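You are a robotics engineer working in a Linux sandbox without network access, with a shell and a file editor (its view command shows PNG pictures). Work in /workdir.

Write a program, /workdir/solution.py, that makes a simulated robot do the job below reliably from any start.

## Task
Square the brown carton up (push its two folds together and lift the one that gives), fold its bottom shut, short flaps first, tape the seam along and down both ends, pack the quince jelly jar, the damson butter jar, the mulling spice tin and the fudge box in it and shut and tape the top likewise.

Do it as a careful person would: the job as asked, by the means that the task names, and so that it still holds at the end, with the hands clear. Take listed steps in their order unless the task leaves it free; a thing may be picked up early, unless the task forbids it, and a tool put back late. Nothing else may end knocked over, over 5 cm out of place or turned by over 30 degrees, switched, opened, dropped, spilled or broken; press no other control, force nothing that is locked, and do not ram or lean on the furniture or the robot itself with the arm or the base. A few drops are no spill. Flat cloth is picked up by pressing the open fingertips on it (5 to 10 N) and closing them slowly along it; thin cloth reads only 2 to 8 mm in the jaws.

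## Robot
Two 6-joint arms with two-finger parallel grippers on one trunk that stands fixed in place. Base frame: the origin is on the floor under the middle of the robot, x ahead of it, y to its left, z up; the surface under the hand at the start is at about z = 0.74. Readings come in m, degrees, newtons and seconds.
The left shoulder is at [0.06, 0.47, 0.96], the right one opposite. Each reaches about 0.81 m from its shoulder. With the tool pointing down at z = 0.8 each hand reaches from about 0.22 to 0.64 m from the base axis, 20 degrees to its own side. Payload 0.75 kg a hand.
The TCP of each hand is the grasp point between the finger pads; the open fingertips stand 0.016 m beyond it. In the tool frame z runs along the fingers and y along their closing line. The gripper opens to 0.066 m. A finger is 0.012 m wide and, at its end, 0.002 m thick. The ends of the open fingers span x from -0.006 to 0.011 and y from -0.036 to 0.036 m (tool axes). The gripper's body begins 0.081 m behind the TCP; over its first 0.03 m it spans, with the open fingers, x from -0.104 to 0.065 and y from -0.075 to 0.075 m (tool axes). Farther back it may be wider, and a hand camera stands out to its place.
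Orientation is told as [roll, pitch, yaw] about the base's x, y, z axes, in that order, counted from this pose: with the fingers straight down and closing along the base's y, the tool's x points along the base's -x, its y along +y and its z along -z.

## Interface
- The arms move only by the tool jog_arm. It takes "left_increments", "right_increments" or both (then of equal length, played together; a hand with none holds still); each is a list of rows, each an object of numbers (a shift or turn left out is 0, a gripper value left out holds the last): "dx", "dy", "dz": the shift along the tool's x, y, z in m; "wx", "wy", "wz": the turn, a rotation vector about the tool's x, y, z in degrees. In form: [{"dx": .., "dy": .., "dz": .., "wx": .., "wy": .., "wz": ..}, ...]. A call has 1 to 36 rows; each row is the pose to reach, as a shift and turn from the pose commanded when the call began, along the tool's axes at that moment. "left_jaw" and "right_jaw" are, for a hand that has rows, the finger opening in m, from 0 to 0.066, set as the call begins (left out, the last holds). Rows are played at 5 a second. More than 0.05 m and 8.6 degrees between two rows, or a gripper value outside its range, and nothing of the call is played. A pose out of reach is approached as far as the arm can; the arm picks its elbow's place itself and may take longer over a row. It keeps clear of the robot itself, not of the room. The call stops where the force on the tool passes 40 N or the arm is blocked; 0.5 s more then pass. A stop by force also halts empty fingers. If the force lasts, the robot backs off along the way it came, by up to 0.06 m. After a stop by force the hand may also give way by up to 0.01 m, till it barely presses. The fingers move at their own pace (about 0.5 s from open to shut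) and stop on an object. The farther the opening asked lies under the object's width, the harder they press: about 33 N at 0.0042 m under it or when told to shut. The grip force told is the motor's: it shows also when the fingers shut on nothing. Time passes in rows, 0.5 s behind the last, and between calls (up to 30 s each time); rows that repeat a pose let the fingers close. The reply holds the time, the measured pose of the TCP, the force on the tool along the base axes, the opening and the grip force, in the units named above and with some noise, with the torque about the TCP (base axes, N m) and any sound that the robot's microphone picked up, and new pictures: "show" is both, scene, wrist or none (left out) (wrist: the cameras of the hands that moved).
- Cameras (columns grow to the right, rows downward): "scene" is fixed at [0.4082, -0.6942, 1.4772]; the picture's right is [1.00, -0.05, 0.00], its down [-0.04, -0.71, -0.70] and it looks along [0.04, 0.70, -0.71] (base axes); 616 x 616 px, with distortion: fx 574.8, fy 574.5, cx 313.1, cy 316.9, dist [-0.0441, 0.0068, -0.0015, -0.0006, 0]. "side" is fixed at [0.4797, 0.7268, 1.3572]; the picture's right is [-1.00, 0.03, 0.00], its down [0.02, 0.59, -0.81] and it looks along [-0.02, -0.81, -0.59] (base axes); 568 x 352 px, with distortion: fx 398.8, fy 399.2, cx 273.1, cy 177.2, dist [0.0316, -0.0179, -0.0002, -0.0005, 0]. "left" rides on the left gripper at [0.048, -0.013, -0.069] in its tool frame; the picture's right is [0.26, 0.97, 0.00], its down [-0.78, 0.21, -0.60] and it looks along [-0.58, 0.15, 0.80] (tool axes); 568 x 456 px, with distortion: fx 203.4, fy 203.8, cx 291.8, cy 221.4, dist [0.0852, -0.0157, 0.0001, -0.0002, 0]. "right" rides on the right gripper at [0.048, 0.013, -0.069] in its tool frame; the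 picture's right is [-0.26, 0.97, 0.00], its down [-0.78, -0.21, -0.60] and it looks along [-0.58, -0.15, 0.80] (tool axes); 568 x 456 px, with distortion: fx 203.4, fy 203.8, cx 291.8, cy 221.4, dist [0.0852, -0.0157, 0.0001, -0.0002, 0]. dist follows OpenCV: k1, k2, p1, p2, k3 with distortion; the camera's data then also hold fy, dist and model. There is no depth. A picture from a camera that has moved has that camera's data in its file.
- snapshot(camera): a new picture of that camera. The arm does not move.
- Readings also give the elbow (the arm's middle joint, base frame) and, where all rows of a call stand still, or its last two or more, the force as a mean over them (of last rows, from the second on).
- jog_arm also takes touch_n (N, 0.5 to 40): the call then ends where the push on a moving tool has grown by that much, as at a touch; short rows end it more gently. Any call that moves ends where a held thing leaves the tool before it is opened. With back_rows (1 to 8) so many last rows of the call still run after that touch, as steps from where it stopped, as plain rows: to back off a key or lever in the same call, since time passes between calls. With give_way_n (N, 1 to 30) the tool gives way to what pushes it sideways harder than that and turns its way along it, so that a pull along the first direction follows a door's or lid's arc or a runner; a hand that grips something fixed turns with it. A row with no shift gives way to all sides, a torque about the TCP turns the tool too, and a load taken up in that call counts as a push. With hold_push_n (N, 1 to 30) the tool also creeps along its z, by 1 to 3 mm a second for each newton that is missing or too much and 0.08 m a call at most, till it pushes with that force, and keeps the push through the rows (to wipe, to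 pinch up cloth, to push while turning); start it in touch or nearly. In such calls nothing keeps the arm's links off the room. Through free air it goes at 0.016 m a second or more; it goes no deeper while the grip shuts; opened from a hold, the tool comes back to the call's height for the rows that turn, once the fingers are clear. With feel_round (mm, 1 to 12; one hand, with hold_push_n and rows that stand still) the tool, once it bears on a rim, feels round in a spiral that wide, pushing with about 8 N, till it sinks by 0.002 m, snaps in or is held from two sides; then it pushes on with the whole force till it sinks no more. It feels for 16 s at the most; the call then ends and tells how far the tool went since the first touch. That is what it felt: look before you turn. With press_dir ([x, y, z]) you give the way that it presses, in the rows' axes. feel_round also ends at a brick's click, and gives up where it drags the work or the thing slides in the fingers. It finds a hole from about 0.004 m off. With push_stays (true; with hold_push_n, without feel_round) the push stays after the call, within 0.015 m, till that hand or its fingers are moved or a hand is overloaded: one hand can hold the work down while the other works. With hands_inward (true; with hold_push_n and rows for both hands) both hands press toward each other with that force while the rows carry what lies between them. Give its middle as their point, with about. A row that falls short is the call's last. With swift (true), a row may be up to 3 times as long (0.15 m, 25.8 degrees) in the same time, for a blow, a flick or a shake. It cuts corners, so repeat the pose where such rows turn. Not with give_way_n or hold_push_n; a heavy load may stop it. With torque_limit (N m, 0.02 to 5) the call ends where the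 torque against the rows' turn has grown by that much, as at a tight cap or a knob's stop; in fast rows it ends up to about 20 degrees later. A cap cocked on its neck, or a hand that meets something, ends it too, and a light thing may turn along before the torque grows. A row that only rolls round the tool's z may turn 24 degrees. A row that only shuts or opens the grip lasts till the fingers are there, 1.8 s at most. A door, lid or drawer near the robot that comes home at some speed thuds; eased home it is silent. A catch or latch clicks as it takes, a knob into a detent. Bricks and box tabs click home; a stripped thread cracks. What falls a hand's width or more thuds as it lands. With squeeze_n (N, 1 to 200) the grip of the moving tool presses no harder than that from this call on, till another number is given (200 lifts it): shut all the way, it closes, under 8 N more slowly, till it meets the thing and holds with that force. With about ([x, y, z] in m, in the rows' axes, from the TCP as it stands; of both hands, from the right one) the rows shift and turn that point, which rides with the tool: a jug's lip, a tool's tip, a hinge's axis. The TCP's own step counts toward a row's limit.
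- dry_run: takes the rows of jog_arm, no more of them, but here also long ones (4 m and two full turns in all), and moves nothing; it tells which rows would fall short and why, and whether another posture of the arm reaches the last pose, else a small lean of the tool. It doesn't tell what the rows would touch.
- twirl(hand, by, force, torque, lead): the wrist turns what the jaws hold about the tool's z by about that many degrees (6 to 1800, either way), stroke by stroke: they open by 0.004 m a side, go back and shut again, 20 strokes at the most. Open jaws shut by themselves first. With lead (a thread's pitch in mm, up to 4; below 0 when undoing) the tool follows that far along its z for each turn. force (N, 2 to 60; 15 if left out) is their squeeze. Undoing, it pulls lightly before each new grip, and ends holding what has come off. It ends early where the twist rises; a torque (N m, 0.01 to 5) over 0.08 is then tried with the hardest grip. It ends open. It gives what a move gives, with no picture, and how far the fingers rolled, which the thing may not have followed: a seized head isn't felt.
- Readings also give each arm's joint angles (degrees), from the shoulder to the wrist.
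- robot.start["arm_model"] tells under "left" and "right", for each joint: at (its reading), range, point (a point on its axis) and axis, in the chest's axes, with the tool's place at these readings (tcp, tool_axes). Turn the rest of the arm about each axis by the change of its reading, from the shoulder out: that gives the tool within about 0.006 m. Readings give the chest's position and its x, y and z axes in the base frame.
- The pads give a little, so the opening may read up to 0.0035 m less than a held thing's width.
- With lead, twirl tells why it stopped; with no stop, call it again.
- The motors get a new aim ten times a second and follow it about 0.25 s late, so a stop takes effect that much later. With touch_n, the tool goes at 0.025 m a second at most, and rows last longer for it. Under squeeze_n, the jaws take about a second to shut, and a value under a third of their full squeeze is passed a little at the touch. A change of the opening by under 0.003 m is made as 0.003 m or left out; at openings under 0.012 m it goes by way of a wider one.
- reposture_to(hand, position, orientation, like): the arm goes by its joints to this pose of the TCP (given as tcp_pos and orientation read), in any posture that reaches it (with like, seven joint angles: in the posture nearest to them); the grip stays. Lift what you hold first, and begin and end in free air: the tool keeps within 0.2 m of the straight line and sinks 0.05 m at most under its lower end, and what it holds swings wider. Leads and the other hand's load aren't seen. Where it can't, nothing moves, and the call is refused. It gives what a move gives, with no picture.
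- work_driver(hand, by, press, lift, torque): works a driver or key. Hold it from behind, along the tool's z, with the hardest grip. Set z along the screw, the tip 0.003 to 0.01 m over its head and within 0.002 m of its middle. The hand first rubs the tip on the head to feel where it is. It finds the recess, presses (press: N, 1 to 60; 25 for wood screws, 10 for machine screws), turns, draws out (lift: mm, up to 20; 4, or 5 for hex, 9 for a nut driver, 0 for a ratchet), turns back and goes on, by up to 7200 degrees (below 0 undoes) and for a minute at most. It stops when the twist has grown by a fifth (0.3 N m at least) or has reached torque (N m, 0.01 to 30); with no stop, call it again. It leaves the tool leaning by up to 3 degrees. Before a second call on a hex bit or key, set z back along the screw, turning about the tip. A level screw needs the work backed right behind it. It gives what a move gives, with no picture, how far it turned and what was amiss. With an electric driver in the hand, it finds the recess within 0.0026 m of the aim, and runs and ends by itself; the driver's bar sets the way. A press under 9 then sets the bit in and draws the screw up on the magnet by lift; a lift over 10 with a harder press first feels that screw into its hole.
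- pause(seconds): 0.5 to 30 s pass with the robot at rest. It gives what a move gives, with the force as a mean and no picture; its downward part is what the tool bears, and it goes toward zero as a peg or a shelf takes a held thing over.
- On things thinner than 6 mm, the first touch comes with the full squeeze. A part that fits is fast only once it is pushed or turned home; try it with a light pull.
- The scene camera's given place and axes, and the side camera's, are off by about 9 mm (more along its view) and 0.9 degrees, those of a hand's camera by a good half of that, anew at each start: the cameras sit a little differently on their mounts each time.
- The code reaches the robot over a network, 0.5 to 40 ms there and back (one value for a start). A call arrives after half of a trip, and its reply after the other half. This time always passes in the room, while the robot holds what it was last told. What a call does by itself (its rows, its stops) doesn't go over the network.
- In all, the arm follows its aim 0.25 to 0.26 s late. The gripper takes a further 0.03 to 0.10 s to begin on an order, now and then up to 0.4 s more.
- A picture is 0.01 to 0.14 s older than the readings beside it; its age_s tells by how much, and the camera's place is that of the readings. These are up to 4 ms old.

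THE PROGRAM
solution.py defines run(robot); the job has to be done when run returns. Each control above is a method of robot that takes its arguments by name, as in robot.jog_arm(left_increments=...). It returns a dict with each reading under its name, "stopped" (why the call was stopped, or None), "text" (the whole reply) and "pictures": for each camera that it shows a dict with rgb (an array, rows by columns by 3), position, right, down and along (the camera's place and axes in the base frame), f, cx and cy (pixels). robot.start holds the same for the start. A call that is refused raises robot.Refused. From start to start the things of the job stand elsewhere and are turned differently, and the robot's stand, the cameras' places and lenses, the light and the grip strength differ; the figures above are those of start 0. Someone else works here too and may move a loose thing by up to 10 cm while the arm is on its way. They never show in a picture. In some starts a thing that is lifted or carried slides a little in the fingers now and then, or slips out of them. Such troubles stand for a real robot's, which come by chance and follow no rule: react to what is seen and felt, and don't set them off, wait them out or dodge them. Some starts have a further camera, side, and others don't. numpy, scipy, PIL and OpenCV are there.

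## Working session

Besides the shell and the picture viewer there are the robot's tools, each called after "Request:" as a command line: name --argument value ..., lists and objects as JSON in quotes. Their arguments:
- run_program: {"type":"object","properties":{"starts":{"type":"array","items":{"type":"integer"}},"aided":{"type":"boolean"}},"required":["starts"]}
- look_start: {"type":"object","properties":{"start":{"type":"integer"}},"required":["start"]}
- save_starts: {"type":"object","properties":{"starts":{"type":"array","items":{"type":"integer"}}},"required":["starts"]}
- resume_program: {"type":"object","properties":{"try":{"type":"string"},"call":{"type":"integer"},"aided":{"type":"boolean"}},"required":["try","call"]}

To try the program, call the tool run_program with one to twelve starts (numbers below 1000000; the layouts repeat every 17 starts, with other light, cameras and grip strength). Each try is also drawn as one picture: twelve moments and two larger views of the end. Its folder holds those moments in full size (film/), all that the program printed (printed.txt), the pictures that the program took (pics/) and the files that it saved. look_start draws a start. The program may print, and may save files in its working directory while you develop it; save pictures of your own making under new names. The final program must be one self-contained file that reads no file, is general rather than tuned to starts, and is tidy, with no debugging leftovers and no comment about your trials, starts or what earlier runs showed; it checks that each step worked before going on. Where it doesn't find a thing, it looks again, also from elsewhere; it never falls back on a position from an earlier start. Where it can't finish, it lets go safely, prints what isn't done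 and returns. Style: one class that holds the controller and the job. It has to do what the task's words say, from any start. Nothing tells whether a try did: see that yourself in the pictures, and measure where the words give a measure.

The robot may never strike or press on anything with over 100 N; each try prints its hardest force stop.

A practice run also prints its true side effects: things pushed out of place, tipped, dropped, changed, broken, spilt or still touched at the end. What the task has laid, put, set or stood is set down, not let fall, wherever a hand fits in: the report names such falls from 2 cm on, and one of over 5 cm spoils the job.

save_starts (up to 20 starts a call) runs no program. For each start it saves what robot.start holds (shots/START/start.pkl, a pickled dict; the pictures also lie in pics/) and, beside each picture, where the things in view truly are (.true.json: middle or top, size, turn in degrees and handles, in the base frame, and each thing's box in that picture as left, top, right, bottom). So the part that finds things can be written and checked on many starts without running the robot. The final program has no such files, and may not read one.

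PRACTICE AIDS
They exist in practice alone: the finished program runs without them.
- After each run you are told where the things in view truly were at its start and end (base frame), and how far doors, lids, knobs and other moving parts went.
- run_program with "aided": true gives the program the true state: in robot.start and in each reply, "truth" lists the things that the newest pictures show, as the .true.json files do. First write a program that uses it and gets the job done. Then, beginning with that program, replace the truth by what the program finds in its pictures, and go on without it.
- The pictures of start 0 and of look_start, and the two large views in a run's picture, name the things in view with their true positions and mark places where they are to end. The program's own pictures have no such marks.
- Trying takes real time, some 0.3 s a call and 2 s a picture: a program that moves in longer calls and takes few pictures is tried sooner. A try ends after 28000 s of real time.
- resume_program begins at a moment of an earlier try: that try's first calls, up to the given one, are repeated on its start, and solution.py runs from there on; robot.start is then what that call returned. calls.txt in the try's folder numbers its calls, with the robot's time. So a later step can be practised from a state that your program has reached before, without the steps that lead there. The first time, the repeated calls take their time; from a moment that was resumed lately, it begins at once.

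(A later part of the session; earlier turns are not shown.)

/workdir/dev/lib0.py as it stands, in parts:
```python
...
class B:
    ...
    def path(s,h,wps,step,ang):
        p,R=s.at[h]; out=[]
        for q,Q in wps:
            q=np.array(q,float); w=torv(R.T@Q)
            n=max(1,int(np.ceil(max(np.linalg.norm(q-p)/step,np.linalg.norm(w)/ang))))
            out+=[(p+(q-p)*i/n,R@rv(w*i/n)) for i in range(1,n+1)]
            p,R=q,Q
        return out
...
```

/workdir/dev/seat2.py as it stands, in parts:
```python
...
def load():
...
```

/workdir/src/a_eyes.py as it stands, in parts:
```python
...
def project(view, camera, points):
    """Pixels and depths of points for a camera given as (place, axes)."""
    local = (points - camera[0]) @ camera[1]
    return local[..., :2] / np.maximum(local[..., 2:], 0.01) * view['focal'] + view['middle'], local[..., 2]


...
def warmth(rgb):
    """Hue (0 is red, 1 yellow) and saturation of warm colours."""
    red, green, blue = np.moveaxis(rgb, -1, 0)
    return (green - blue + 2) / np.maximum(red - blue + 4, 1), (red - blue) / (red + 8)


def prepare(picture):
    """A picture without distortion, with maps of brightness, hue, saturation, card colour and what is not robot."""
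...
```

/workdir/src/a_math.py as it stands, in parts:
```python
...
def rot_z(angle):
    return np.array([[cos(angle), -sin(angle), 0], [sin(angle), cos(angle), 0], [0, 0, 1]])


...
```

```bash
cd /workdir; sed -n 120,220p src/w_dev.py; cat dev/first.py; cat dev/first2.py; ls runs | tail -30; ls runs/063_start210 runs/063_start210/pics; cat runs/063_start210/printed.txt
```

```text
            for i in range(self.first, min(len(steps), LAST + 1)):
                self.first = i
                if self.n:
                    S[self.key(self.reading)] = pickle.loads(pickle.dumps({k: v for k, v in self.__dict__.items() if k not in self.KEEP}))
                    pickle.dump(S, open('states.pkl', 'wb'))
                self.say(f'=== {i} {steps[i][0]} call={self.n} t={self.reading["time"]} W={time.time()-self.began:.0f}')
                steps[i][1]()
            self.say('=== END', self.reading['time'])
        except Exception:
            self.say('=== FAILED', traceback.format_exc()[-900:])
            if 'Fake' in str(self.robot): raise
            for c in self.robot.start['pictures']: self.call('snapshot', camera=c)
            self.let_go()
        finally:
            pickle.dump(self.log, open('log.pkl', 'wb')); pickle.dump(self.looks, open('looks.pkl', 'wb'))


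class Watched(Logged):
    """Logs what the eyes find beside the truth, and keeps the looks."""

    def note_truth(self, reply):
        super().note_truth(reply)

    def shoot(self, *names):
        import sys
        f = sys._getframe(1)
        while f.f_code.co_name.split('_')[0] in ('see', 'find', 'look', '<lambda>'): f = f.f_back
        T, pics, views = {}, {}, []
        for c in names:
            if c not in self.cameras: continue
            p = self.call('snapshot', camera=c)['pictures'][c]; T.update(self.T); views.append(self.view_of(c, p))
            pics[c] = {k: v for k, v in p.items() if k != 'rgb'}; pics[c]['sum'] = int(p['rgb'].sum())
        self.T = T
        self.looks.append(dict(tag=sys._getframe(1).f_code.co_name, at=(f.f_code.co_name, f.f_lineno), step=self.first, n=self.n, T=T, pics=pics, L={k: v for k, v in self.reading.items() if k not in ('pictures', 'truth')},
                               me=pickle.dumps({k: v for k, v in self.__dict__.items() if k not in self.KEEP})))
        return views

    def see_carton(self, *a, **k):
        t = time.process_time(); self.agreement = np.zeros(4); ok = super().see_carton(*a, **k); FITS.clear(); i = lambda v: np.round(v).astype(int)
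        self.looks[-1].setdefault('calls', []).append((a[:3], {x: y for x, y in k.items() if x != 'views'})); self.looks[-1]['after'] = self.state.copy()
        s = f"   see#{len(self.looks)-1} {'' if ok else 'LOST '}ag{i(self.agreement)} {time.process_time()-t:.1f}s {i(self.centre*1000)} A{self.turn:.0f} sk{self.skew:.0f}" + (f" fl{i(self.flaps)}" if self.rim else '')
        try:
            c = self.T['brown carton']
            if self.rim is None: e = np.r_[(self.centre - c['centre'][:2]) * 1000, self.turn - c['yaw'] - 90, self.skew + 90 - true_opening(self.T)]; fe = ''
            else:
                m, A, sk, fl = true_standing(self.T); e = np.r_[(self.centre - m) * 1000, self.turn - A, self.skew - sk]; fe = i([self.flaps[k] - fl.get(k, self.flaps[k]) for k in range(4)])
            s += f" ERR{i(e)}{fe}" + (' BAD' if np.abs(e[:2]).max() > 9 or abs(e[2]) > 3 else '') + self.inside_text()
        except Exception: pass
        self.say(s); return ok

    def fit_carton(self, *a):
        FITS.append(super().fit_carton(*a)); return FITS[-1]

    def fit_one_by_one(self, *a):
        FITS.append(super().fit_one_by_one(*a)); return FITS[-1]

    def believe(self, state, doubt):
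        self.agreement = next((r[2] for r in FITS[::-1] if r[0] is state), np.zeros(4)); super().believe(state, doubt)

    def inside_text(self):
        s = ''
        for k, n in TRUE_NAME.items():
            t = self.T.get(n)
            if t and self.first > 8:
                d = rot_z(-self.turn) @ (vec(*t['centre']) - vec(*self.centre, FLOOR))
                if abs(d[0]) < .12 and abs(d[1]) < .08 and (k == list(GOODS)[min(self.first - 9, 3)] or t['tilt'] or self.first == 13): s += f" {k[:3]}{np.round(d*1000).astype(int)}t{t['tilt']}"
        return s

    def thing_text(self, name, place, yaw):
        t = self.T.get(TRUE_NAME.get(name, 'red tape gun'))
        return f" {name[:3]}{np.round(place[:2]*1000).astype(int)}" + (f"ERR{np.round((place[:2]-t['centre'][:2])*1000).astype(int)}" + (f"{(yaw-t['yaw']+90)%180-90:.0f}" if name in YAWS else '') if t else '')

    def match_goods(self, *a):
        r = super().match_goods(*a)
        if self.first == 0: self.say(f'   goods#{len(self.looks)-1}', *[self.thing_text(n, p, y) + f' {s:.2f}' for n, (s, p, y) in r.items()])
        return r

    def refine(self, views, name, *a):
        r = super().refine(views, name, *a); self.say(f'   refine#{len(self.looks)-1}', self.thing_text(name, *r[1:]), f'{r[0]:.2f}'); return r

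    def see_gun_in_hand(self):
        try: super().see_gun_in_hand()
        finally: self.say(f'   seat#{len(self.looks)-1}', np.round((self.gun_seat - GUN_SEAT) * vec(1e3, 1e3, 1e3, 1, 1, 1)), self.extra())

    def see_packed(self, name, a, b):
        r = super().see_packed(name, a, b); self.say(f'   packed#{len(self.looks)-1}', name, r); return r

    def retry(self, action, recover, tries=3):
        def noted():
            import sys
            self.say('   RETRY', sys.exc_info()[1]); recover()
        return super().retry(action, noted, tries)


FITS = []
LAST = 99


def run(robot):
    Watched(robot).work()
from replay import *
from multiprocessing import Pool
import os
def one(k):
    j=make(k); T={}
    for f in glob.glob(f'/workdir/shots/{k}/pics/*.true.json'): T.update({t['name']:t for t in json.load(open(f))['things']})
    V=[j.view_of(c,j.robot.start['pictures'][c]) for c in j.cameras if c!='side']; j.centre=vec(.42,-.14); t=time.time()
    ok=j.see_carton(.015,4,.5,V,search=True); return f"{k} {ok} {(j.centre-T['brown carton']['centre'][:2])*1000} {j.turn:.1f} {j.agreement.round()} {time.time()-t:.1f}"
with Pool(2) as p: print('\n'.join(p.map(one,sorted(int(x) for x in os.listdir('/workdir/shots')))))
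from replay import *
from multiprocessing import Pool
import os
def one(k):
    j=make(k); T={}
    for f in glob.glob(f'/workdir/shots/{k}/pics/*.true.json'): T.update({t['name']:t for t in json.load(open(f))['things']})
    V=[j.view_of(c,j.robot.start['pictures'][c]) for c in j.cameras]; c=np.array(T['brown carton']['centre'][:2]); o=[]
    for d in ((0,.1),(0,-.1),(.07,0),(.04,.05),(0,.05),(0,-.04)):
        j.centre=c+d; s,_,a=j.fit_carton(V,*j.expectation(vec(.01,4,.5)))
        if np.abs(s[:2]-c).max()>.015: o.append(round(a.sum()))
    return k,len(V),o
with Pool(2) as p: print(p.map(one,range(17)))
061_start10
061_start12
061_start14
061_start3
061_start6
061_start8
062_start119
062_start120
062_start121
062_start122
062_start123
062_start125
062_start127
062_start129
062_start130
062_start131
062_start132
062_start133
063_start200
063_start201
063_start202
063_start203
063_start204
063_start205
063_start206
063_start207
063_start208
063_start209
063_start210
063_start211
runs/063_start210:
calls.txt
film
film.png
pics
printed.txt
solution.py

runs/063_start210/pics:
000_left.json
000_left.png
000_right.json
000_right.png
000_scene.json
000_scene.png
000_side.json
000_side.png
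004_scene.json
004_scene.png
005_side.json
005_side.png
006_left.json
006_left.png
007_right.json
007_right.png
010_left.json
010_left.png
011_scene.json
011_scene.png
012_side.json
012_side.png
013_right.json
013_right.png
014_scene.json
014_scene.png
025_scene.json
025_scene.png
026_side.json
026_side.png
027_left.json
027_left.png
028_right.json
028_right.png
031_scene.json
031_scene.png
032_side.json
032_side.png
033_left.json
033_left.png
034_right.json
034_right.png
037_scene.json
037_scene.png
038_side.json
038_side.png
039_left.json
039_left.png
040_right.json
040_right.png
Could not square the carton up, as the carton is not to be seen.
Not done: square the carton up, stand it bottom up, fold the bottom shut, fetch the tape gun, tape the seam, put the gun back, turn it over, spread the top flaps, pack the fudge box, pack the spice tin, pack the quince jar, pack the damson jar, slide the carton, fold the top shut, fetch the tape gun, tape the seam, put the gun back, finish
```

```bash
cd /workdir/dev; cat > expo.py <<'EOF'
"brightness and colour of the card in the start pictures"
import sys,pickle,glob,json,numpy as np,cv2
sys.path.insert(0,'/workdir'); import solution as S
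rows=[]
for n in sorted(int(d.split('/')[-1]) for d in glob.glob('/workdir/shots/*')):
    st=pickle.load(open(f'/workdir/shots/{n}/start.pkl','rb'))
    T={t['name']:t for t in json.load(open(f'/workdir/shots/{n}/pics/000_scene.true.json'))['things']}
    c=T['brown carton']; o=f'{n:3d} L{n%17:2d}'
    for cam in ('scene','side','left','right'):
        if cam not in st['pictures']: o+=' |'+' '*30; continue
        v=S.prepare(st['pictures'][cam])
        g=np.array([[u,w,0] for u in np.linspace(-.01,.1,12) for w in np.linspace(-.17,.07,20)])
        P=np.array([*c['centre'][:2],.748])+g@S.rot_z(c['yaw']+90).T
        px,d=S.project(v,v['camera'],P); ok=(px>3).all(1)&(px<np.array(v['rgb'].shape[1::-1])-3).all(1)&(d>0)
        rgb=cv2.GaussianBlur(v['rgb'],(0,0),1)[px[ok,1].astype(int),px[ok,0].astype(int)]; card=v['maps'][px[ok,1].astype(int),px[ok,0].astype(int),3]
        k=(rgb[:,0]>60)&(rgb[:,0]-rgb[:,2]>15)
        if k.sum()<5: o+=' |'+' '*30; continue
        m=np.median(rgb[k],0); h,s=S.warmth(m)
        o+=f' | {m[0]:3.0f} {m[1]:3.0f} {m[2]:3.0f} h{h:.2f} s{s:.2f} c{card[k].mean():.2f}'
    print(o)
EOF
python3 expo.py
```

```text
  0 L 0 | 212 183 121 h0.68 s0.42 c1.00 | 222 186 121 h0.64 s0.44 c1.00 | 199 167 106 h0.64 s0.45 c1.00 | 220 180 112 h0.63 s0.47 c1.00
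  1 L 1 | 205 153  91 h0.54 s0.53 c1.00 | 203 150  90 h0.54 s0.54 c1.00 | 195 147  89 h0.54 s0.52 c1.00 | 224 168 102 h0.54 s0.53 c1.00
  2 L 2 | 183 141  83 h0.58 s0.52 c1.00 | 186 140  81 h0.56 s0.54 c1.00 | 181 135  75 h0.56 s0.56 c1.00 | 199 152  88 h0.58 s0.54 c1.00
  3 L 3 | 208 155  94 h0.54 s0.53 c1.00 | 185 139  80 h0.57 s0.55 c1.00 | 207 153  89 h0.54 s0.55 c1.00 | 221 159  91 h0.52 s0.57 c1.00
  4 L 4 | 247 201 130 h0.60 s0.46 c1.00 | 233 189 122 h0.60 s0.46 c0.79 | 221 191 129 h0.66 s0.40 c1.00 | 189 160 103 h0.65 s0.44 c1.00
  5 L 5 | 205 157  93 h0.57 s0.52 c1.00 | 216 169 103 h0.58 s0.50 c1.00 | 238 182 109 h0.56 s0.52 c1.00 | 184 150  92 h0.62 s0.48 c1.00
  6 L 6 | 197 162 103 h0.63 s0.46 c1.00 | 211 167 102 h0.59 s0.50 c1.00 | 231 179 110 h0.57 s0.51 c1.00 | 191 153  93 h0.62 s0.49 c1.00
  7 L 7 | 202 152  90 h0.55 s0.53 c1.00 | 206 156  95 h0.54 s0.52 c1.00 | 183 137  82 h0.55 s0.53 c1.00 | 223 171 105 h0.55 s0.51 c1.00
  8 L 8 | 203 165 104 h0.61 s0.47 c1.00 | 213 167 110 h0.55 s0.47 c1.00 | 204 169 111 h0.61 s0.44 c1.00 | 215 175 113 h0.61 s0.46 c1.00
  9 L 9 | 173 133  81 h0.57 s0.51 c1.00 | 186 142  87 h0.55 s0.51 c1.00 | 187 148  93 h0.58 s0.48 c1.00 | 209 163 104 h0.56 s0.48 c1.00
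 10 L10 | 200 158  99 h0.58 s0.49 c1.00 | 208 162 102 h0.56 s0.49 c1.00 | 202 160  95 h0.61 s0.51 c1.00 | 254 207 132 h0.61 s0.47 c1.00
 11 L11 | 187 139  76 h0.57 s0.57 c1.00 | 226 167  91 h0.56 s0.58 c1.00 | 187 137  76 h0.54 s0.57 c1.00 | 213 155  85 h0.55 s0.58 c1.00
 12 L12 | 226 174 104 h0.57 s0.52 c1.00 | 144 114  88 h0.47 s0.36 c0.79 | 241 192 119 h0.59 s0.49 c1.00 | 220 177 108 h0.61 s0.49 c1.00
 13 L13 | 250 203 126 h0.62 s0.48 c1.00 | 230 196 126 h0.66 s0.44 c1.00 | 225 200 133 h0.72 s0.40 c1.00 | 254 228 142 h0.75 s0.43 c0.78
 14 L14 | 195 154  91 h0.60 s0.51 c1.00 | 195 152  89 h0.59 s0.52 c1.00 | 213 159  92 h0.56 s0.55 c1.00 | 194 150  90 h0.58 s0.52 c1.00
 15 L15 | 174 124  68 h0.53 s0.58 c1.00 | 190 141  80 h0.55 s0.55 c1.00 | 180 135  78 h0.56 s0.54 c1.00 | 195 152  89 h0.59 s0.52 c1.00
 16 L16 | 220 185 122 h0.64 s0.43 c1.00 | 230 201 132 h0.69 s0.41 c1.00 | 254 222 139 h0.71 s0.44 c1.00 | 250 206 131 h0.63 s0.46 c1.00
207 L 3 | 209 164 103 h0.57 s0.49 c1.00 | 199 151  93 h0.54 s0.51 c1.00 | 216 179 116 h0.63 s0.45 c1.00 | 203 172 112 h0.66 s0.43 c1.00
210 L 6 | 254 251 165 h0.94 s0.34 c0.03 | 240 202 131 h0.64 s0.44 c1.00 | 225 189 124 h0.64 s0.43 c1.00 | 243 207 136 h0.66 s0.43 c1.00
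211 L 7 | 205 154  91 h0.55 s0.54 c1.00 | 201 162 104 h0.60 s0.47 c0.93 | 203 147  83 h0.53 s0.57 c1.00 | 227 177 108 h0.57 s0.51 c1.00
300 L11 | 213 164  91 h0.59 s0.55 c1.00 | 216 164  92 h0.58 s0.55 c1.00 | 194 154  89 h0.62 s0.52 c1.00 | 221 172  98 h0.60 s0.54 c1.00
301 L12 | 215 164  92 h0.58 s0.55 c1.00 | 193 154  90 h0.62 s0.51 c1.00 | 254 200 118 h0.60 s0.52 c1.00 | 197 149  87 h0.56 s0.54 c1.00
302 L13 | 206 177 118 h0.66 s0.41 c1.00 | 229 190 124 h0.62 s0.44 c1.00 | 214 184 122 h0.67 s0.42 c1.00 | 214 175 113 h0.61 s0.45 c1.00
303 L14 | 253 208 140 h0.60 s0.43 c1.00 | 244 191 122 h0.57 s0.49 c1.00 |                               | 214 172 108 h0.60 s0.48 c1.00
304 L15 | 221 171 107 h0.56 s0.50 c1.00 | 188 158 104 h0.64 s0.43 c1.00 | 229 186 118 h0.61 s0.47 c1.00 | 209 170 109 h0.60 s0.46 c1.00
305 L16 | 206 171 106 h0.65 s0.47 c1.00 | 233 196 124 h0.65 s0.45 c1.00 | 251 203 126 h0.61 s0.48 c1.00 | 243 197 124 h0.61 s0.47 c1.00
306 L 0 | 247 206 134 h0.63 s0.44 c1.00 | 217 184 122 h0.65 s0.42 c1.00 | 232 193 122 h0.64 s0.46 c1.00 | 224 181 113 h0.61 s0.48 c1.00
307 L 1 | 211 148  82 h0.51 s0.59 c1.00 | 180 137  80 h0.57 s0.53 c1.00 | 205 150  83 h0.54 s0.57 c1.00 | 173 125  71 h0.53 s0.57 c1.00
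308 L 2 | 199 163 109 h0.60 s0.43 c1.00 | 230 182 120 h0.56 s0.46 c1.00 | 254 217 145 h0.66 s0.42 c1.00 | 219 181 122 h0.61 s0.43 c1.00
309 L 3 | 210 171 102 h0.63 s0.50 c1.00 | 216 168  99 h0.58 s0.52 c1.00 | 237 181 106 h0.57 s0.53 c1.00 | 210 158  90 h0.57 s0.55 c1.00
310 L 4 | 183 132  73 h0.54 s0.58 c1.00 |  84  71  59 h0.49 s0.27 c0.48 | 201 149  84 h0.55 s0.56 c1.00 | 192 137  74 h0.53 s0.59 c1.00
311 L 5 | 207 170 110 h0.62 s0.45 c0.92 | 232 187 116 h0.60 s0.48 c1.00 | 214 167 102 h0.58 s0.50 c1.00 | 172 138  86 h0.60 s0.48 c1.00
312 L 6 | 204 161  98 h0.59 s0.50 c1.00 | 228 178 109 h0.58 s0.51 c1.00 | 254 195 117 h0.56 s0.52 c1.00 | 174 147  95 h0.65 s0.43 c1.00
313 L 7 | 204 155  94 h0.55 s0.52 c1.00 | 254 217 137 h0.68 s0.45 c0.80 | 193 151  93 h0.57 s0.50 c1.00 | 209 171 113 h0.61 s0.44 c1.00
314 L 8 | 193 146  83 h0.57 s0.55 c1.00 | 227 169  95 h0.56 s0.56 c1.00 | 208 162  94 h0.60 s0.53 c1.00 | 210 156  86 h0.56 s0.57 c1.00
315 L 9 | 239 195 123 h0.61 s0.47 c1.00 | 215 173 107 h0.61 s0.48 c1.00 | 194 157  99 h0.61 s0.47 c1.00 | 203 170 110 h0.64 s0.44 c1.00
316 L10 | 204 155  97 h0.54 s0.50 c1.00 | 202 156  98 h0.55 s0.49 c1.00 | 199 155  97 h0.57 s0.50 c1.00 | 216 163 100 h0.54 s0.51 c1.00
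317 L11 | 211 167  99 h0.60 s0.51 c0.98 | 201 167 101 h0.65 s0.48 c1.00 | 212 162  95 h0.57 s0.53 c1.00 | 215 161  91 h0.56 s0.56 c1.00
318 L12 | 214 170 110 h0.57 s0.47 c0.89 | 211 165 106 h0.56 s0.48 c1.00 | 213 159 100 h0.52 s0.51 c1.00 | 195 150  94 h0.55 s0.49 c1.00
319 L13 | 212 170 101 h0.62 s0.50 c1.00 | 213 179 109 h0.66 s0.47 c1.00 |                               | 209 170 101 h0.63 s0.50 c1.00
320 L14 | 203 154  86 h0.58 s0.55 c1.00 | 215 155  86 h0.53 s0.58 c1.00 | 198 146  82 h0.55 s0.56 c1.00 | 208 160  92 h0.58 s0.54 c1.00
321 L15 | 195 157  96 h0.61 s0.49 c1.00 | 227 176 106 h0.58 s0.51 c1.00 | 229 183 114 h0.60 s0.49 c1.00 | 221 170 103 h0.56 s0.52 c1.00
322 L16 | 219 172 107 h0.58 s0.49 c1.00 | 208 174 112 h0.64 s0.45 c1.00 | 201 170 110 h0.65 s0.43 c1.00 | 231 184 114 h0.60 s0.49 c1.00
323 L 0 | 220 187 118 h0.67 s0.45 c1.00 | 246 197 128 h0.58 s0.46 c1.00 |                               | 230 181 108 h0.59 s0.51 c1.00
324 L 1 | 177 127  72 h0.52 s0.57 c1.00 | 187 132  73 h0.51 s0.58 c1.00 | 199 139  79 h0.50 s0.58 c1.00 | 207 148  84 h0.52 s0.57 c1.00
325 L 2 | 214 156  91 h0.53 s0.55 c1.00 | 196 150  88 h0.57 s0.53 c1.00 | 164 118  67 h0.53 s0.56 c1.00 | 194 149  89 h0.57 s0.52 c1.00
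326 L 3 | 192 163 107 h0.65 s0.43 c1.00 | 243 189 118 h0.56 s0.50 c1.00 | 200 162 104 h0.60 s0.46 c1.00 | 220 172 107 h0.58 s0.49 c1.00
327 L 4 | 250 199 123 h0.59 s0.49 c1.00 | 236 191 118 h0.61 s0.48 c1.00 | 197 168 106 h0.68 s0.44 c1.00 | 235 186 117 h0.58 s0.49 c1.00Traceback (most recent call last):
  File "/workdir/dev/expo.py", line 8, in <module>
    c=T['brown carton']; o=f'{n:3d} L{n%17:2d}'
      ~^^^^^^^^^^^^^^^^
KeyError: 'brown carton'
```

```bash
cd /workdir/dev; sed -i "s|T={t\['name'\]:t for t in json.load(open(f'/workdir/shots/{n}/pics/000_scene.true.json'))\['things'\]}|T={t['name']:t for f in glob.glob(f'/workdir/shots/{n}/pics/*.true.json') for t in json.load(open(f))['things']}|" expo.py; python3 expo.py | tail -29; cd /workdir; python3 - <<'EOF'
from PIL import Image
import numpy as np
d='runs/063_start210/pics/'
ims=[np.array(Image.open(d+f).convert('RGB').resize((500,500) if 'scene' in f else (500,int(500*Image.open(d+f).size[1]/568)))) for f in ['000_scene.png','025_scene.png','026_side.png','027_left.png','028_right.png','004_scene.png']]
ims=[np.pad(i,((0,500-i.shape[0]),(0,0),(0,0))) for i in ims]
Image.fromarray(np.vstack([np.hstack(ims[:3]),np.hstack(ims[3:])])).save('/tmp/m.png')
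EOF
```

```text
211 L 7 | 205 154  91 h0.55 s0.54 c1.00 | 201 162 104 h0.60 s0.47 c0.93 | 203 147  83 h0.53 s0.57 c1.00 | 227 177 108 h0.57 s0.51 c1.00
300 L11 | 213 164  91 h0.59 s0.55 c1.00 | 216 164  92 h0.58 s0.55 c1.00 | 194 154  89 h0.62 s0.52 c1.00 | 221 172  98 h0.60 s0.54 c1.00
301 L12 | 215 164  92 h0.58 s0.55 c1.00 | 193 154  90 h0.62 s0.51 c1.00 | 254 200 118 h0.60 s0.52 c1.00 | 197 149  87 h0.56 s0.54 c1.00
302 L13 | 206 177 118 h0.66 s0.41 c1.00 | 229 190 124 h0.62 s0.44 c1.00 | 214 184 122 h0.67 s0.42 c1.00 | 214 175 113 h0.61 s0.45 c1.00
303 L14 | 253 208 140 h0.60 s0.43 c1.00 | 244 191 122 h0.57 s0.49 c1.00 |                               | 214 172 108 h0.60 s0.48 c1.00
304 L15 | 221 171 107 h0.56 s0.50 c1.00 | 188 158 104 h0.64 s0.43 c1.00 | 229 186 118 h0.61 s0.47 c1.00 | 209 170 109 h0.60 s0.46 c1.00
305 L16 | 206 171 106 h0.65 s0.47 c1.00 | 233 196 124 h0.65 s0.45 c1.00 | 251 203 126 h0.61 s0.48 c1.00 | 243 197 124 h0.61 s0.47 c1.00
306 L 0 | 247 206 134 h0.63 s0.44 c1.00 | 217 184 122 h0.65 s0.42 c1.00 | 232 193 122 h0.64 s0.46 c1.00 | 224 181 113 h0.61 s0.48 c1.00
307 L 1 | 211 148  82 h0.51 s0.59 c1.00 | 180 137  80 h0.57 s0.53 c1.00 | 205 150  83 h0.54 s0.57 c1.00 | 173 125  71 h0.53 s0.57 c1.00
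308 L 2 | 199 163 109 h0.60 s0.43 c1.00 | 230 182 120 h0.56 s0.46 c1.00 | 254 217 145 h0.66 s0.42 c1.00 | 219 181 122 h0.61 s0.43 c1.00
309 L 3 | 210 171 102 h0.63 s0.50 c1.00 | 216 168  99 h0.58 s0.52 c1.00 | 237 181 106 h0.57 s0.53 c1.00 | 210 158  90 h0.57 s0.55 c1.00
310 L 4 | 183 132  73 h0.54 s0.58 c1.00 |  84  71  59 h0.49 s0.27 c0.48 | 201 149  84 h0.55 s0.56 c1.00 | 192 137  74 h0.53 s0.59 c1.00
311 L 5 | 207 170 110 h0.62 s0.45 c0.92 | 232 187 116 h0.60 s0.48 c1.00 | 214 167 102 h0.58 s0.50 c1.00 | 172 138  86 h0.60 s0.48 c1.00
312 L 6 | 204 161  98 h0.59 s0.50 c1.00 | 228 178 109 h0.58 s0.51 c1.00 | 254 195 117 h0.56 s0.52 c1.00 | 174 147  95 h0.65 s0.43 c1.00
313 L 7 | 204 155  94 h0.55 s0.52 c1.00 | 254 217 137 h0.68 s0.45 c0.80 | 193 151  93 h0.57 s0.50 c1.00 | 209 171 113 h0.61 s0.44 c1.00
314 L 8 | 193 146  83 h0.57 s0.55 c1.00 | 227 169  95 h0.56 s0.56 c1.00 | 208 162  94 h0.60 s0.53 c1.00 | 210 156  86 h0.56 s0.57 c1.00
315 L 9 | 239 195 123 h0.61 s0.47 c1.00 | 215 173 107 h0.61 s0.48 c1.00 | 194 157  99 h0.61 s0.47 c1.00 | 203 170 110 h0.64 s0.44 c1.00
316 L10 | 204 155  97 h0.54 s0.50 c1.00 | 202 156  98 h0.55 s0.49 c1.00 | 199 155  97 h0.57 s0.50 c1.00 | 216 163 100 h0.54 s0.51 c1.00
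317 L11 | 211 167  99 h0.60 s0.51 c0.98 | 201 167 101 h0.65 s0.48 c1.00 | 212 162  95 h0.57 s0.53 c1.00 | 215 161  91 h0.56 s0.56 c1.00
318 L12 | 214 170 110 h0.57 s0.47 c0.89 | 211 165 106 h0.56 s0.48 c1.00 | 213 159 100 h0.52 s0.51 c1.00 | 195 150  94 h0.55 s0.49 c1.00
319 L13 | 212 170 101 h0.62 s0.50 c1.00 | 213 179 109 h0.66 s0.47 c1.00 |                               | 209 170 101 h0.63 s0.50 c1.00
320 L14 | 203 154  86 h0.58 s0.55 c1.00 | 215 155  86 h0.53 s0.58 c1.00 | 198 146  82 h0.55 s0.56 c1.00 | 208 160  92 h0.58 s0.54 c1.00
321 L15 | 195 157  96 h0.61 s0.49 c1.00 | 227 176 106 h0.58 s0.51 c1.00 | 229 183 114 h0.60 s0.49 c1.00 | 221 170 103 h0.56 s0.52 c1.00
322 L16 | 219 172 107 h0.58 s0.49 c1.00 | 208 174 112 h0.64 s0.45 c1.00 | 201 170 110 h0.65 s0.43 c1.00 | 231 184 114 h0.60 s0.49 c1.00
323 L 0 | 220 187 118 h0.67 s0.45 c1.00 | 246 197 128 h0.58 s0.46 c1.00 |                               | 230 181 108 h0.59 s0.51 c1.00
324 L 1 | 177 127  72 h0.52 s0.57 c1.00 | 187 132  73 h0.51 s0.58 c1.00 | 199 139  79 h0.50 s0.58 c1.00 | 207 148  84 h0.52 s0.57 c1.00
325 L 2 | 214 156  91 h0.53 s0.55 c1.00 | 196 150  88 h0.57 s0.53 c1.00 | 164 118  67 h0.53 s0.56 c1.00 | 194 149  89 h0.57 s0.52 c1.00
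326 L 3 | 192 163 107 h0.65 s0.43 c1.00 | 243 189 118 h0.56 s0.50 c1.00 | 200 162 104 h0.60 s0.46 c1.00 | 220 172 107 h0.58 s0.49 c1.00
327 L 4 | 250 199 123 h0.59 s0.49 c1.00 | 236 191 118 h0.61 s0.48 c1.00 | 197 168 106 h0.68 s0.44 c1.00 | 235 186 117 h0.58 s0.49 c1.00Traceback (most recent call last):
  File "/workdir/dev/expo.py", line 8, in <module>
    c=T['brown carton']; o=f'{n:3d} L{n%17:2d}'
      ~^^^^^^^^^^^^^^^^
KeyError: 'brown carton'
```

View /tmp/m.png

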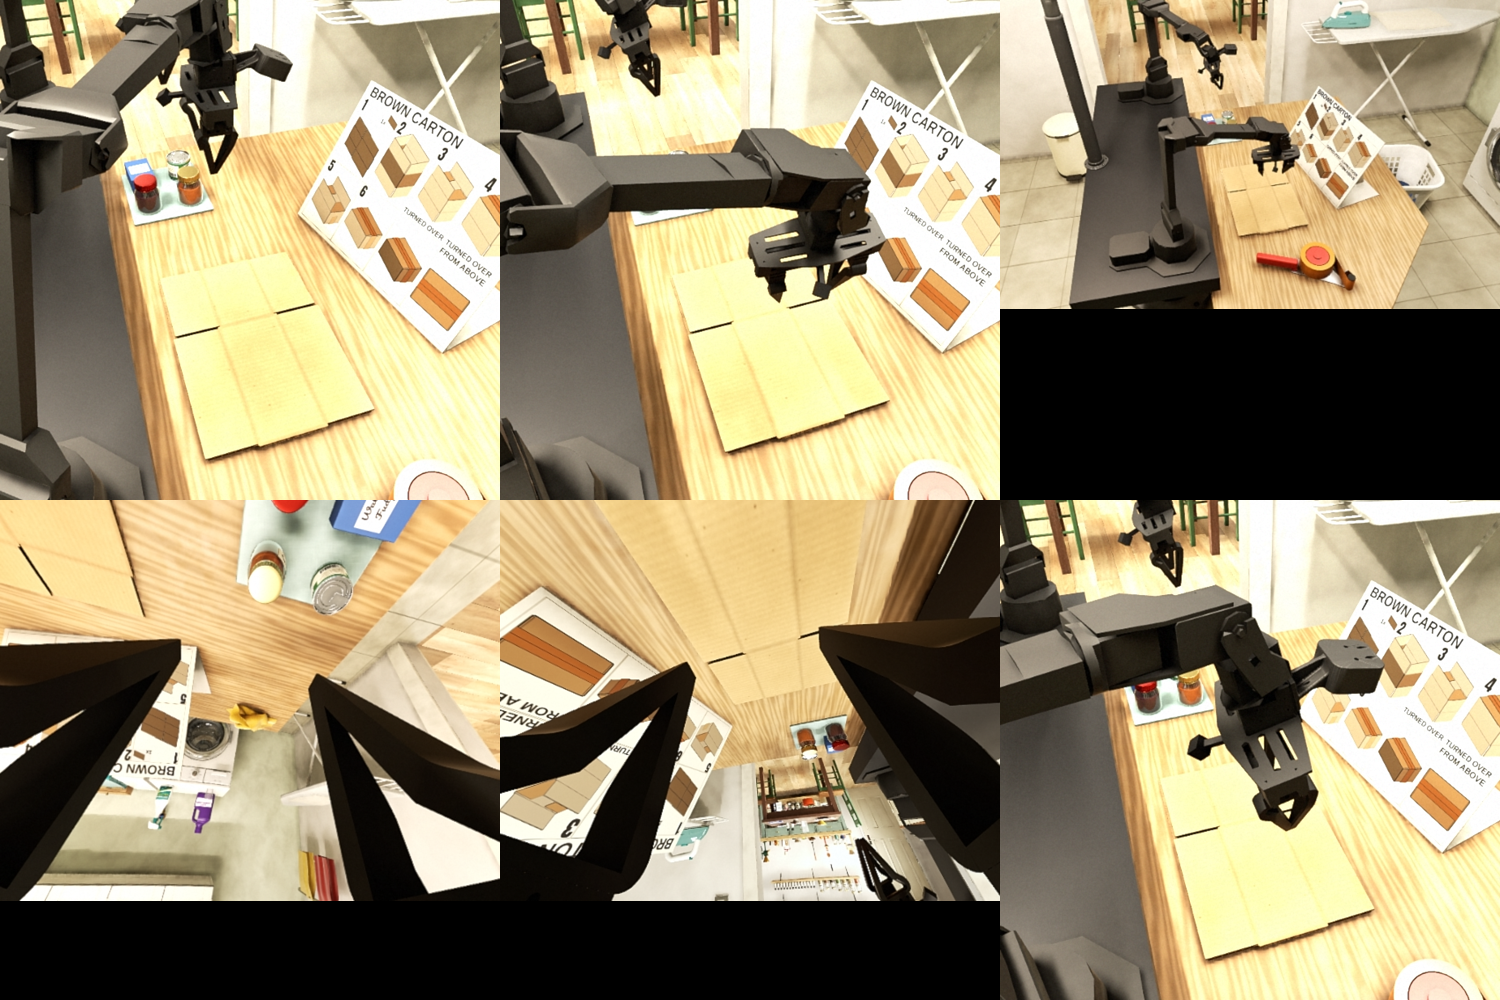

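```bash
cd /workdir/dev; sed -i "s|    c=T\['brown carton'\]; o=|    c=T.get('brown carton') or {'centre':[.41,-.14],'yaw':-90}; o=|" expo.py; python3 expo.py | tail -29
```

```text
328 L 5 | 215 151  81 h0.52 s0.60 c1.00 | 192 140  77 h0.54 s0.57 c1.00 |                               | 202 150  85 h0.55 s0.56 c1.00
329 L 6 | 183 140  82 h0.57 s0.53 c1.00 | 164 123  73 h0.55 s0.53 c1.00 | 195 147  88 h0.55 s0.53 c1.00 | 179 139  83 h0.58 s0.52 c1.00
330 L 7 | 212 145  80 h0.49 s0.60 c1.00 | 210 161  97 h0.56 s0.52 c1.00 | 195 140  83 h0.51 s0.55 c1.00 | 209 159  94 h0.56 s0.53 c1.00
331 L 8 | 215 180 114 h0.64 s0.45 c1.00 | 254 203 128 h0.59 s0.48 c1.00 | 215 171 105 h0.60 s0.49 c1.00 | 186 150  93 h0.60 s0.48 c1.00
332 L 9 | 212 163  96 h0.58 s0.53 c1.00 | 190 151  92 h0.60 s0.49 c1.00 | 206 157  91 h0.57 s0.54 c1.00 | 202 154  90 h0.57 s0.53 c1.00
333 L10 | 203 154  90 h0.56 s0.53 c1.00 | 206 159  95 h0.58 s0.52 c1.00 | 188 148  89 h0.59 s0.51 c1.00 | 189 148  87 h0.59 s0.52 c1.00
334 L11 | 191 151  89 h0.60 s0.51 c1.00 | 185 145  91 h0.57 s0.49 c0.90 | 222 179 110 h0.61 s0.49 c1.00 | 205 163  99 h0.60 s0.50 c1.00
335 L12 | 250 197 124 h0.58 s0.49 c1.00 | 210 171 110 h0.60 s0.46 c1.00 | 216 179 118 h0.61 s0.44 c1.00 | 200 164 107 h0.60 s0.45 c1.00
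336 L13 | 201 152  89 h0.56 s0.53 c1.00 | 208 167 104 h0.60 s0.48 c1.00 |                               | 214 162  97 h0.56 s0.53 c1.00
337 L14 | 184 146  92 h0.59 s0.48 c1.00 | 206 176 123 h0.63 s0.39 c1.00 | 184 152  99 h0.62 s0.44 c1.00 | 175 147  98 h0.63 s0.42 c1.00
338 L15 | 220 176 113 h0.59 s0.47 c1.00 | 224 177 110 h0.59 s0.49 c1.00 |                               | 243 191 118 h0.58 s0.50 c1.00
339 L16 | 224 173 105 h0.57 s0.52 c1.00 | 188 147  88 h0.58 s0.51 c1.00 | 196 154  95 h0.58 s0.49 c1.00 | 216 173 109 h0.60 s0.48 c1.00
340 L 0 | 206 151  90 h0.53 s0.54 c1.00 | 169 132  78 h0.59 s0.51 c1.00 |                               | 219 160  92 h0.53 s0.56 c1.00
341 L 1 | 203 164 102 h0.61 s0.48 c1.00 | 214 180 113 h0.65 s0.45 c1.00 | 216 170 103 h0.59 s0.50 c1.00 | 203 163 100 h0.61 s0.49 c1.00
342 L 2 | 227 184 110 h0.63 s0.50 c1.00 | 225 186 114 h0.65 s0.48 c1.00 | 217 173 105 h0.60 s0.50 c1.00 | 255 211 132 h0.64 s0.47 c1.00
343 L 3 | 211 172 118 h0.57 s0.43 c1.00 | 220 175 115 h0.57 s0.46 c1.00 | 254 231 159 h0.74 s0.36 c1.00 | 207 167 111 h0.58 s0.45 c1.00
344 L 4 | 204 160  99 h0.58 s0.49 c1.00 | 217 168 105 h0.56 s0.50 c0.98 | 179 139  90 h0.55 s0.47 c1.00 | 207 162 104 h0.56 s0.48 c1.00
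345 L 5 | 215 151  84 h0.52 s0.59 c1.00 | 205 154  88 h0.56 s0.55 c1.00 | 242 181 104 h0.56 s0.55 c1.00 | 204 150  86 h0.54 s0.56 c1.00
346 L 6 | 217 173 107 h0.60 s0.49 c1.00 | 205 173 108 h0.66 s0.46 c1.00 | 217 171 106 h0.58 s0.49 c1.00 | 213 168 103 h0.59 s0.50 c1.00
347 L 7 | 170 122  71 h0.51 s0.55 c1.00 | 184 136  77 h0.55 s0.56 c1.00 | 144 102  55 h0.52 s0.58 c1.00 | 204 152  90 h0.55 s0.54 c1.00
348 L 8 | 178 136  86 h0.54 s0.50 c1.00 | 195 158 102 h0.60 s0.46 c1.00 | 197 156 101 h0.57 s0.47 c1.00 | 190 140  85 h0.53 s0.53 c1.00
349 L 9 | 213 172 103 h0.62 s0.50 c1.00 | 242 188 112 h0.59 s0.52 c1.00 | 254 217 134 h0.68 s0.46 c1.00 | 247 203 126 h0.63 s0.47 c1.00
350 L10 | 191 150  89 h0.59 s0.51 c1.00 | 191 155  95 h0.62 s0.49 c1.00 | 211 167 102 h0.59 s0.50 c1.00 | 183 145  87 h0.60 s0.50 c1.00
351 L11 | 191 137  76 h0.53 s0.58 c1.00 | 199 147  83 h0.55 s0.56 c1.00 | 201 146  83 h0.53 s0.57 c1.00 | 210 152  86 h0.53 s0.57 c1.00
352 L12 | 202 152  90 h0.55 s0.53 c1.00 | 206 156  91 h0.56 s0.54 c0.99 | 196 145  85 h0.54 s0.54 c1.00 | 210 152  89 h0.52 s0.55 c1.00
353 L13 | 206 159  95 h0.57 s0.52 c1.00 | 187 149  94 h0.59 s0.48 c1.00 | 193 151  95 h0.57 s0.49 c1.00 | 202 157  98 h0.57 s0.50 c1.00
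354 L14 | 200 153  90 h0.58 s0.53 c1.00 | 208 149  84 h0.53 s0.57 c1.00 | 229 177 103 h0.58 s0.53 c1.00 | 213 160  94 h0.56 s0.54 c1.00
355 L15 | 201 156  90 h0.59 s0.53 c1.00 | 187 143  83 h0.58 s0.53 c1.00 | 204 161  95 h0.60 s0.51 c1.00 | 193 154  91 h0.61 s0.51 c1.00
356 L16 | 221 173 109 h0.57 s0.49 c1.00 | 203 157  96 h0.56 s0.51 c1.00 | 206 157  97 h0.55 s0.51 c1.00 | 212 161 101 h0.54 s0.51 c1.00
```

```bash
cd /workdir/src; cp -r ../src ../src_v63; cat build.sh; cat ed.py; cat ../dev/replay.py; cat ../dev/seat2.py; cat ../dev/lg.sh
```

```text
#!/bin/bash
cd /workdir/src; cat a_math.py a_eyes.py b_motion.py c_sight.py d_job.py ${W:-w_dev.py} > /workdir/solution.py
[ -n "$LAST" ] && sed -i "s/^LAST = .*/LAST = $LAST/" /workdir/solution.py
python3 -m py_compile /workdir/solution.py
def sub(f,a,b,n=1):
    s=open(f).read(); assert s.count(a)>=1,(f,a); assert n==0 or s.count(a)==n,(f,a,s.count(a)); open(f,'w').write(s.replace(a,b))
def between(f,a,b,new):
    s=open(f).read(); i=s.index(a); j=s.index(b,i); open(f,'w').write(s[:i]+new+s[j:])
import os; os.environ['OMP_NUM_THREADS']=os.environ['OPENBLAS_NUM_THREADS']='1'
from ey import *
import time
cv2.setNumThreads(1); np.set_printoptions(precision=1,suppress=True,linewidth=220)
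exec(open('/workdir/src/b_motion.py').read()+open('/workdir/src/c_sight.py').read())
STATES={}
class Robot: pass
def make(start):
    r=Robot(); r.start=pickle.load(open(f'/workdir/shots/{start}/start.pkl','rb')); return CartonPacker(r)
def views_of(j,l,skip=()):
    j.reading=l['L']; return [j.view_of(c,picture(l['files'][c])) for c in CAMERAS if c in l['files'] and c not in skip]
def replay(run,skip=(),show=()):
    LS=[l for l in ALL if l['run']==run]; j=make(LS[0]['start']); out=[]; ims=[]
    first=[j.view_of(c,j.robot.start['pictures'][c]) for c in j.cameras if c not in skip]
    for l in LS:
        STATES[run,l['i']]=j.state.copy(); STATES[run,l['i']][np.r_[tuple(WOBBLE.values())]]=0
        if l['tag'] not in('lying','standing','tape') or not l['S']: continue
        S=l['S']; V=views_of(j,l,skip); t=time.time(); b=l['belief']; at=l['at'][0]
        if at=='find_flat_carton':
            for h in HANDS: j.calibrate_mount([v for v in first+V if v['name']==h])
            j.centre=S['centre']+j.rng.normal(size=2)*.02; j.see_carton((.025,3,.5,1),views=first); ok=j.see_carton((.0005,.1,.1,1),still=True,views=V)
        elif S['kind']=='lying':
            if at=='square_up': j.skew=(65 if S['opening']>30 else 4)-90
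            j.centre=S['centre']+j.rng.normal(size=2)*.012
            ok=j.see_carton((.015,5,8 if at=='square_up' else 2,1),views=V)
        else:
            j.rim=RIM_UPSIDE_DOWN if S['kind']=='down' else RIM_UPRIGHT; j.centre,j.turn=b['centre'],b['turn']; j.skew=S['skew']+j.rng.normal()*2
            j.flaps=np.array([S['flaps'].get(k,92) for k in range(4)])+j.rng.normal(size=4)*10
            ok=j.see_carton((.012,5,2.5,15),views=V)
        e=np.r_[(j.centre-S['centre'])*1000,j.turn-S['turn'],j.skew-(S['skew'] if 'skew' in S else S['opening']-90)]
        fe=[j.flaps[k]-S['flaps'].get(k,j.flaps[k]) for k in range(4)] if 'flaps' in S else [0]*4
        out.append((run,l['i'],at,ok,e,np.array(fe),j.dbg,time.time()-t,np.linalg.norm(b['centre']-S['centre'])*1000 if b['centre'] is not None else 0))
        if l['i'] in show: ims+=[(draw(v,j.camera(v),j.plates(j.state)),f"{l['i']} {v['name']}") for v in V]
    if ims: sheet(ims,len(V),480)
    return out,[j.state[JOINTS[h]] for h in HANDS]
def line(o): return f"{o[0]} {o[1]:2} {o[2][:12]:12} {'' if o[3] else 'LOST'} e{o[4]} fl{o[5].round().astype(int)} ag{o[6][0].round().astype(int)} n{o[6][1]} {o[7]:.1f}s off{o[8]:.0f}"
if __name__=='__main__':
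    out,q=replay(sys.argv[1],sys.argv[2].split(',') if len(sys.argv)>2 else (),[int(x) for x in sys.argv[3:]])
    for o in out: print(line(o))
    print(q)
import sys,pickle,glob,os,numpy as np,cv2
from ov import pics_of
from PIL import Image
from dfl import true_gun,S
from scipy.optimize import minimize
cv2.setNumThreads(1)
def load():
    D=[]
    for d in sorted(glob.glob('/workdir/runs/06*')):
        for l in pickle.load(open(d+'/looks.pkl','rb')):
            me=pickle.loads(l['me'])
            if not me['gun_lifted'] or 'right' not in l['pics'] or 'handles' not in l['T'].get('red tape gun',{}): continue
            j=S.CartonPacker.__new__(S.CartonPacker); j.__dict__.update(me); j.reading=l['L']
            v=j.view_of('right',{**l['pics']['right'],'rgb':np.array(Image.open(pics_of(d,l)['right']).convert('RGB'))})
            p,A=j.pose('right'); t=l['T']['red tape gun']; G=true_gun(t,A@S.gun_in_hand(S.GUN_SEAT)[1]); cam=j.camera(v)
            D.append(dict(d=d[-9:],at=l['at'][0],step=l['step'],v=dict(focal=v['focal'],middle=v['middle']),rgb=v['rgb'][:230].astype(np.float16),known=v['maps'][:230,:,4:].astype(np.uint8),wood=v['wood'],cam=(A.T@(cam[0]-p),A.T@cam[1]),c=A.T@(t['centre']-p),G=A.T@G,prev=me['gun_seat']))
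    return D
if not os.path.exists('seats.pkl'): pickle.dump(load(),open('seats.pkl','wb'))
D=pickle.load(open('seats.pkl','rb'))
P0=dict(h0=.38,h1=.12,more=0,floor=.03,blur=2.,wt=1.,low=1.,w1=.026,w2=-.023,R=.051,hw=.027,hr=.036,su=.004,sv=.001,sw=.002,rx=1.2,ry=2.5,rz=2.5,red=60,hu=-.018,ht=.014,piv=0.)
def fit(x,P):
    rgb=x['rgb'].astype(np.float32); spread=np.array([P[k] for k in ('su','sv','sw','rx','ry','rz')])
    hue,sat=S.warmth(rgb); red=S.above(P['h0'],hue,P['h1'])*S.above(sat,.15,.15)*S.above(rgb[...,0],25,20)-.5*S.above(rgb.max(axis=2),25,20)
    edges=cv2.GaussianBlur(np.float32(S.edge_field(np.log(cv2.GaussianBlur(rgb,(0,0),1.2)+14),P['floor'])*x['known']),(0,0),P['blur'])
    parts=[np.c_[S.disc(P['hr'],.0345,.009),np.full(36,P['hw'])],np.array([(u,-.0165+s*(.011-b),w) for u,b in ((-.085,0),(P['hu']-.003,0),(P['hu'],.003)) for s in (-1,1) for w in (P['ht']-b,-.02)]),
           np.array([[(.0345+P['R']*S.cos(a),.009+P['R']*S.sin(a),w) for a in np.linspace(f,l,31)] for w,f,l in ((P['w1'],150,215),(P['w2'],130,195))])]
    def seat(z):
        m,g=S.gun_in_hand(S.GUN_SEAT+z*spread); pv=np.array([0,0,P['piv']]); return m+pv-S.from_rotvec(z[3:]*spread[3:])@pv,g
    def cost(z):
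        m,g=seat(z); *ps,rims=(S.project(x['v'],x['cam'],m+q@g.T)[0] for q in parts); mask=np.zeros(red.shape,np.uint8)
        for px in ps: cv2.fillConvexPoly(mask,cv2.convexHull(np.int32(16*px)),1,cv2.LINE_8,4)
        st=np.diff(rims,axis=1)@(1,1j); al=-(cv2.remap(edges,np.float32(rims[:,1:]+rims[:,:-1])/2,None,cv2.INTER_LINEAR)@(1,-1j)*(st/np.abs(st))**2).real
        return np.sum(np.log(1+z**2))-np.sum(red[mask>0])/P['red']-P['wt']*al.sum(1)@(1,P['low'])
    st=[(np.zeros(6),2),(np.zeros(6),-3),((x['prev']-S.GUN_SEAT)/spread,1)]
    if P['more']: st[0]=(np.array([0,0,1,0,5,1.]),1.5)
    b=min((minimize(cost,z,method='Nelder-Mead',options={'initial_simplex':z+np.r_[np.zeros((1,6)),s*np.eye(6)],'maxfev':600,'xatol':.02,'fatol':.05}) for z,s in st),key=lambda r:r.fun)
    m,g=seat(b.x); return np.r_[(m+g@S.GUN_ROLLER-x['c']-x['G']@S.GUN_ROLLER)@x['G']*1000,b.fun]
def test(o):
    E=np.array([fit(x,{**P0,**o}) for x in D]); big=np.array([x['at'][:5]=='check' for x in D])
    print(o,'mean',E.mean(0).round(1),'sd',E.std(0).round(1),'check w',E[big,2].mean().round(1),E[big,2].std().round(1),'fun',np.sort(E[:,3])[-3:].round(),'worst',np.sort(E[:,2])[[0,1,2,-2,-1]].round(),flush=True); return E
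if __name__=='__main__':
    from multiprocessing import Pool
    Pool(2).map(test,eval(sys.argv[1]),1)
#!/bin/bash
# lg.sh run-glob step [pattern]: the log from that step on
for d in /workdir/runs/$1; do echo "# $(basename $d)"; awk -v a=${2%-*} -v b=${2#*-} '/^=== [0-9]/{on=($2>=a && $2<=b)} on' $d/out.txt | grep -E "${3:-.}" | grep -v -E '^ +(\^|~|self\.|File|try|steps|paths|return|raise)' | sed -E 's/ S\(/(/; s/fold_//; s/_flaps//; s/ t=[0-9.]+//; s/\[ +/[/g; s/  +/ /g; s/-0 /0 /g' | cut -c1-${W:-190}; done
```

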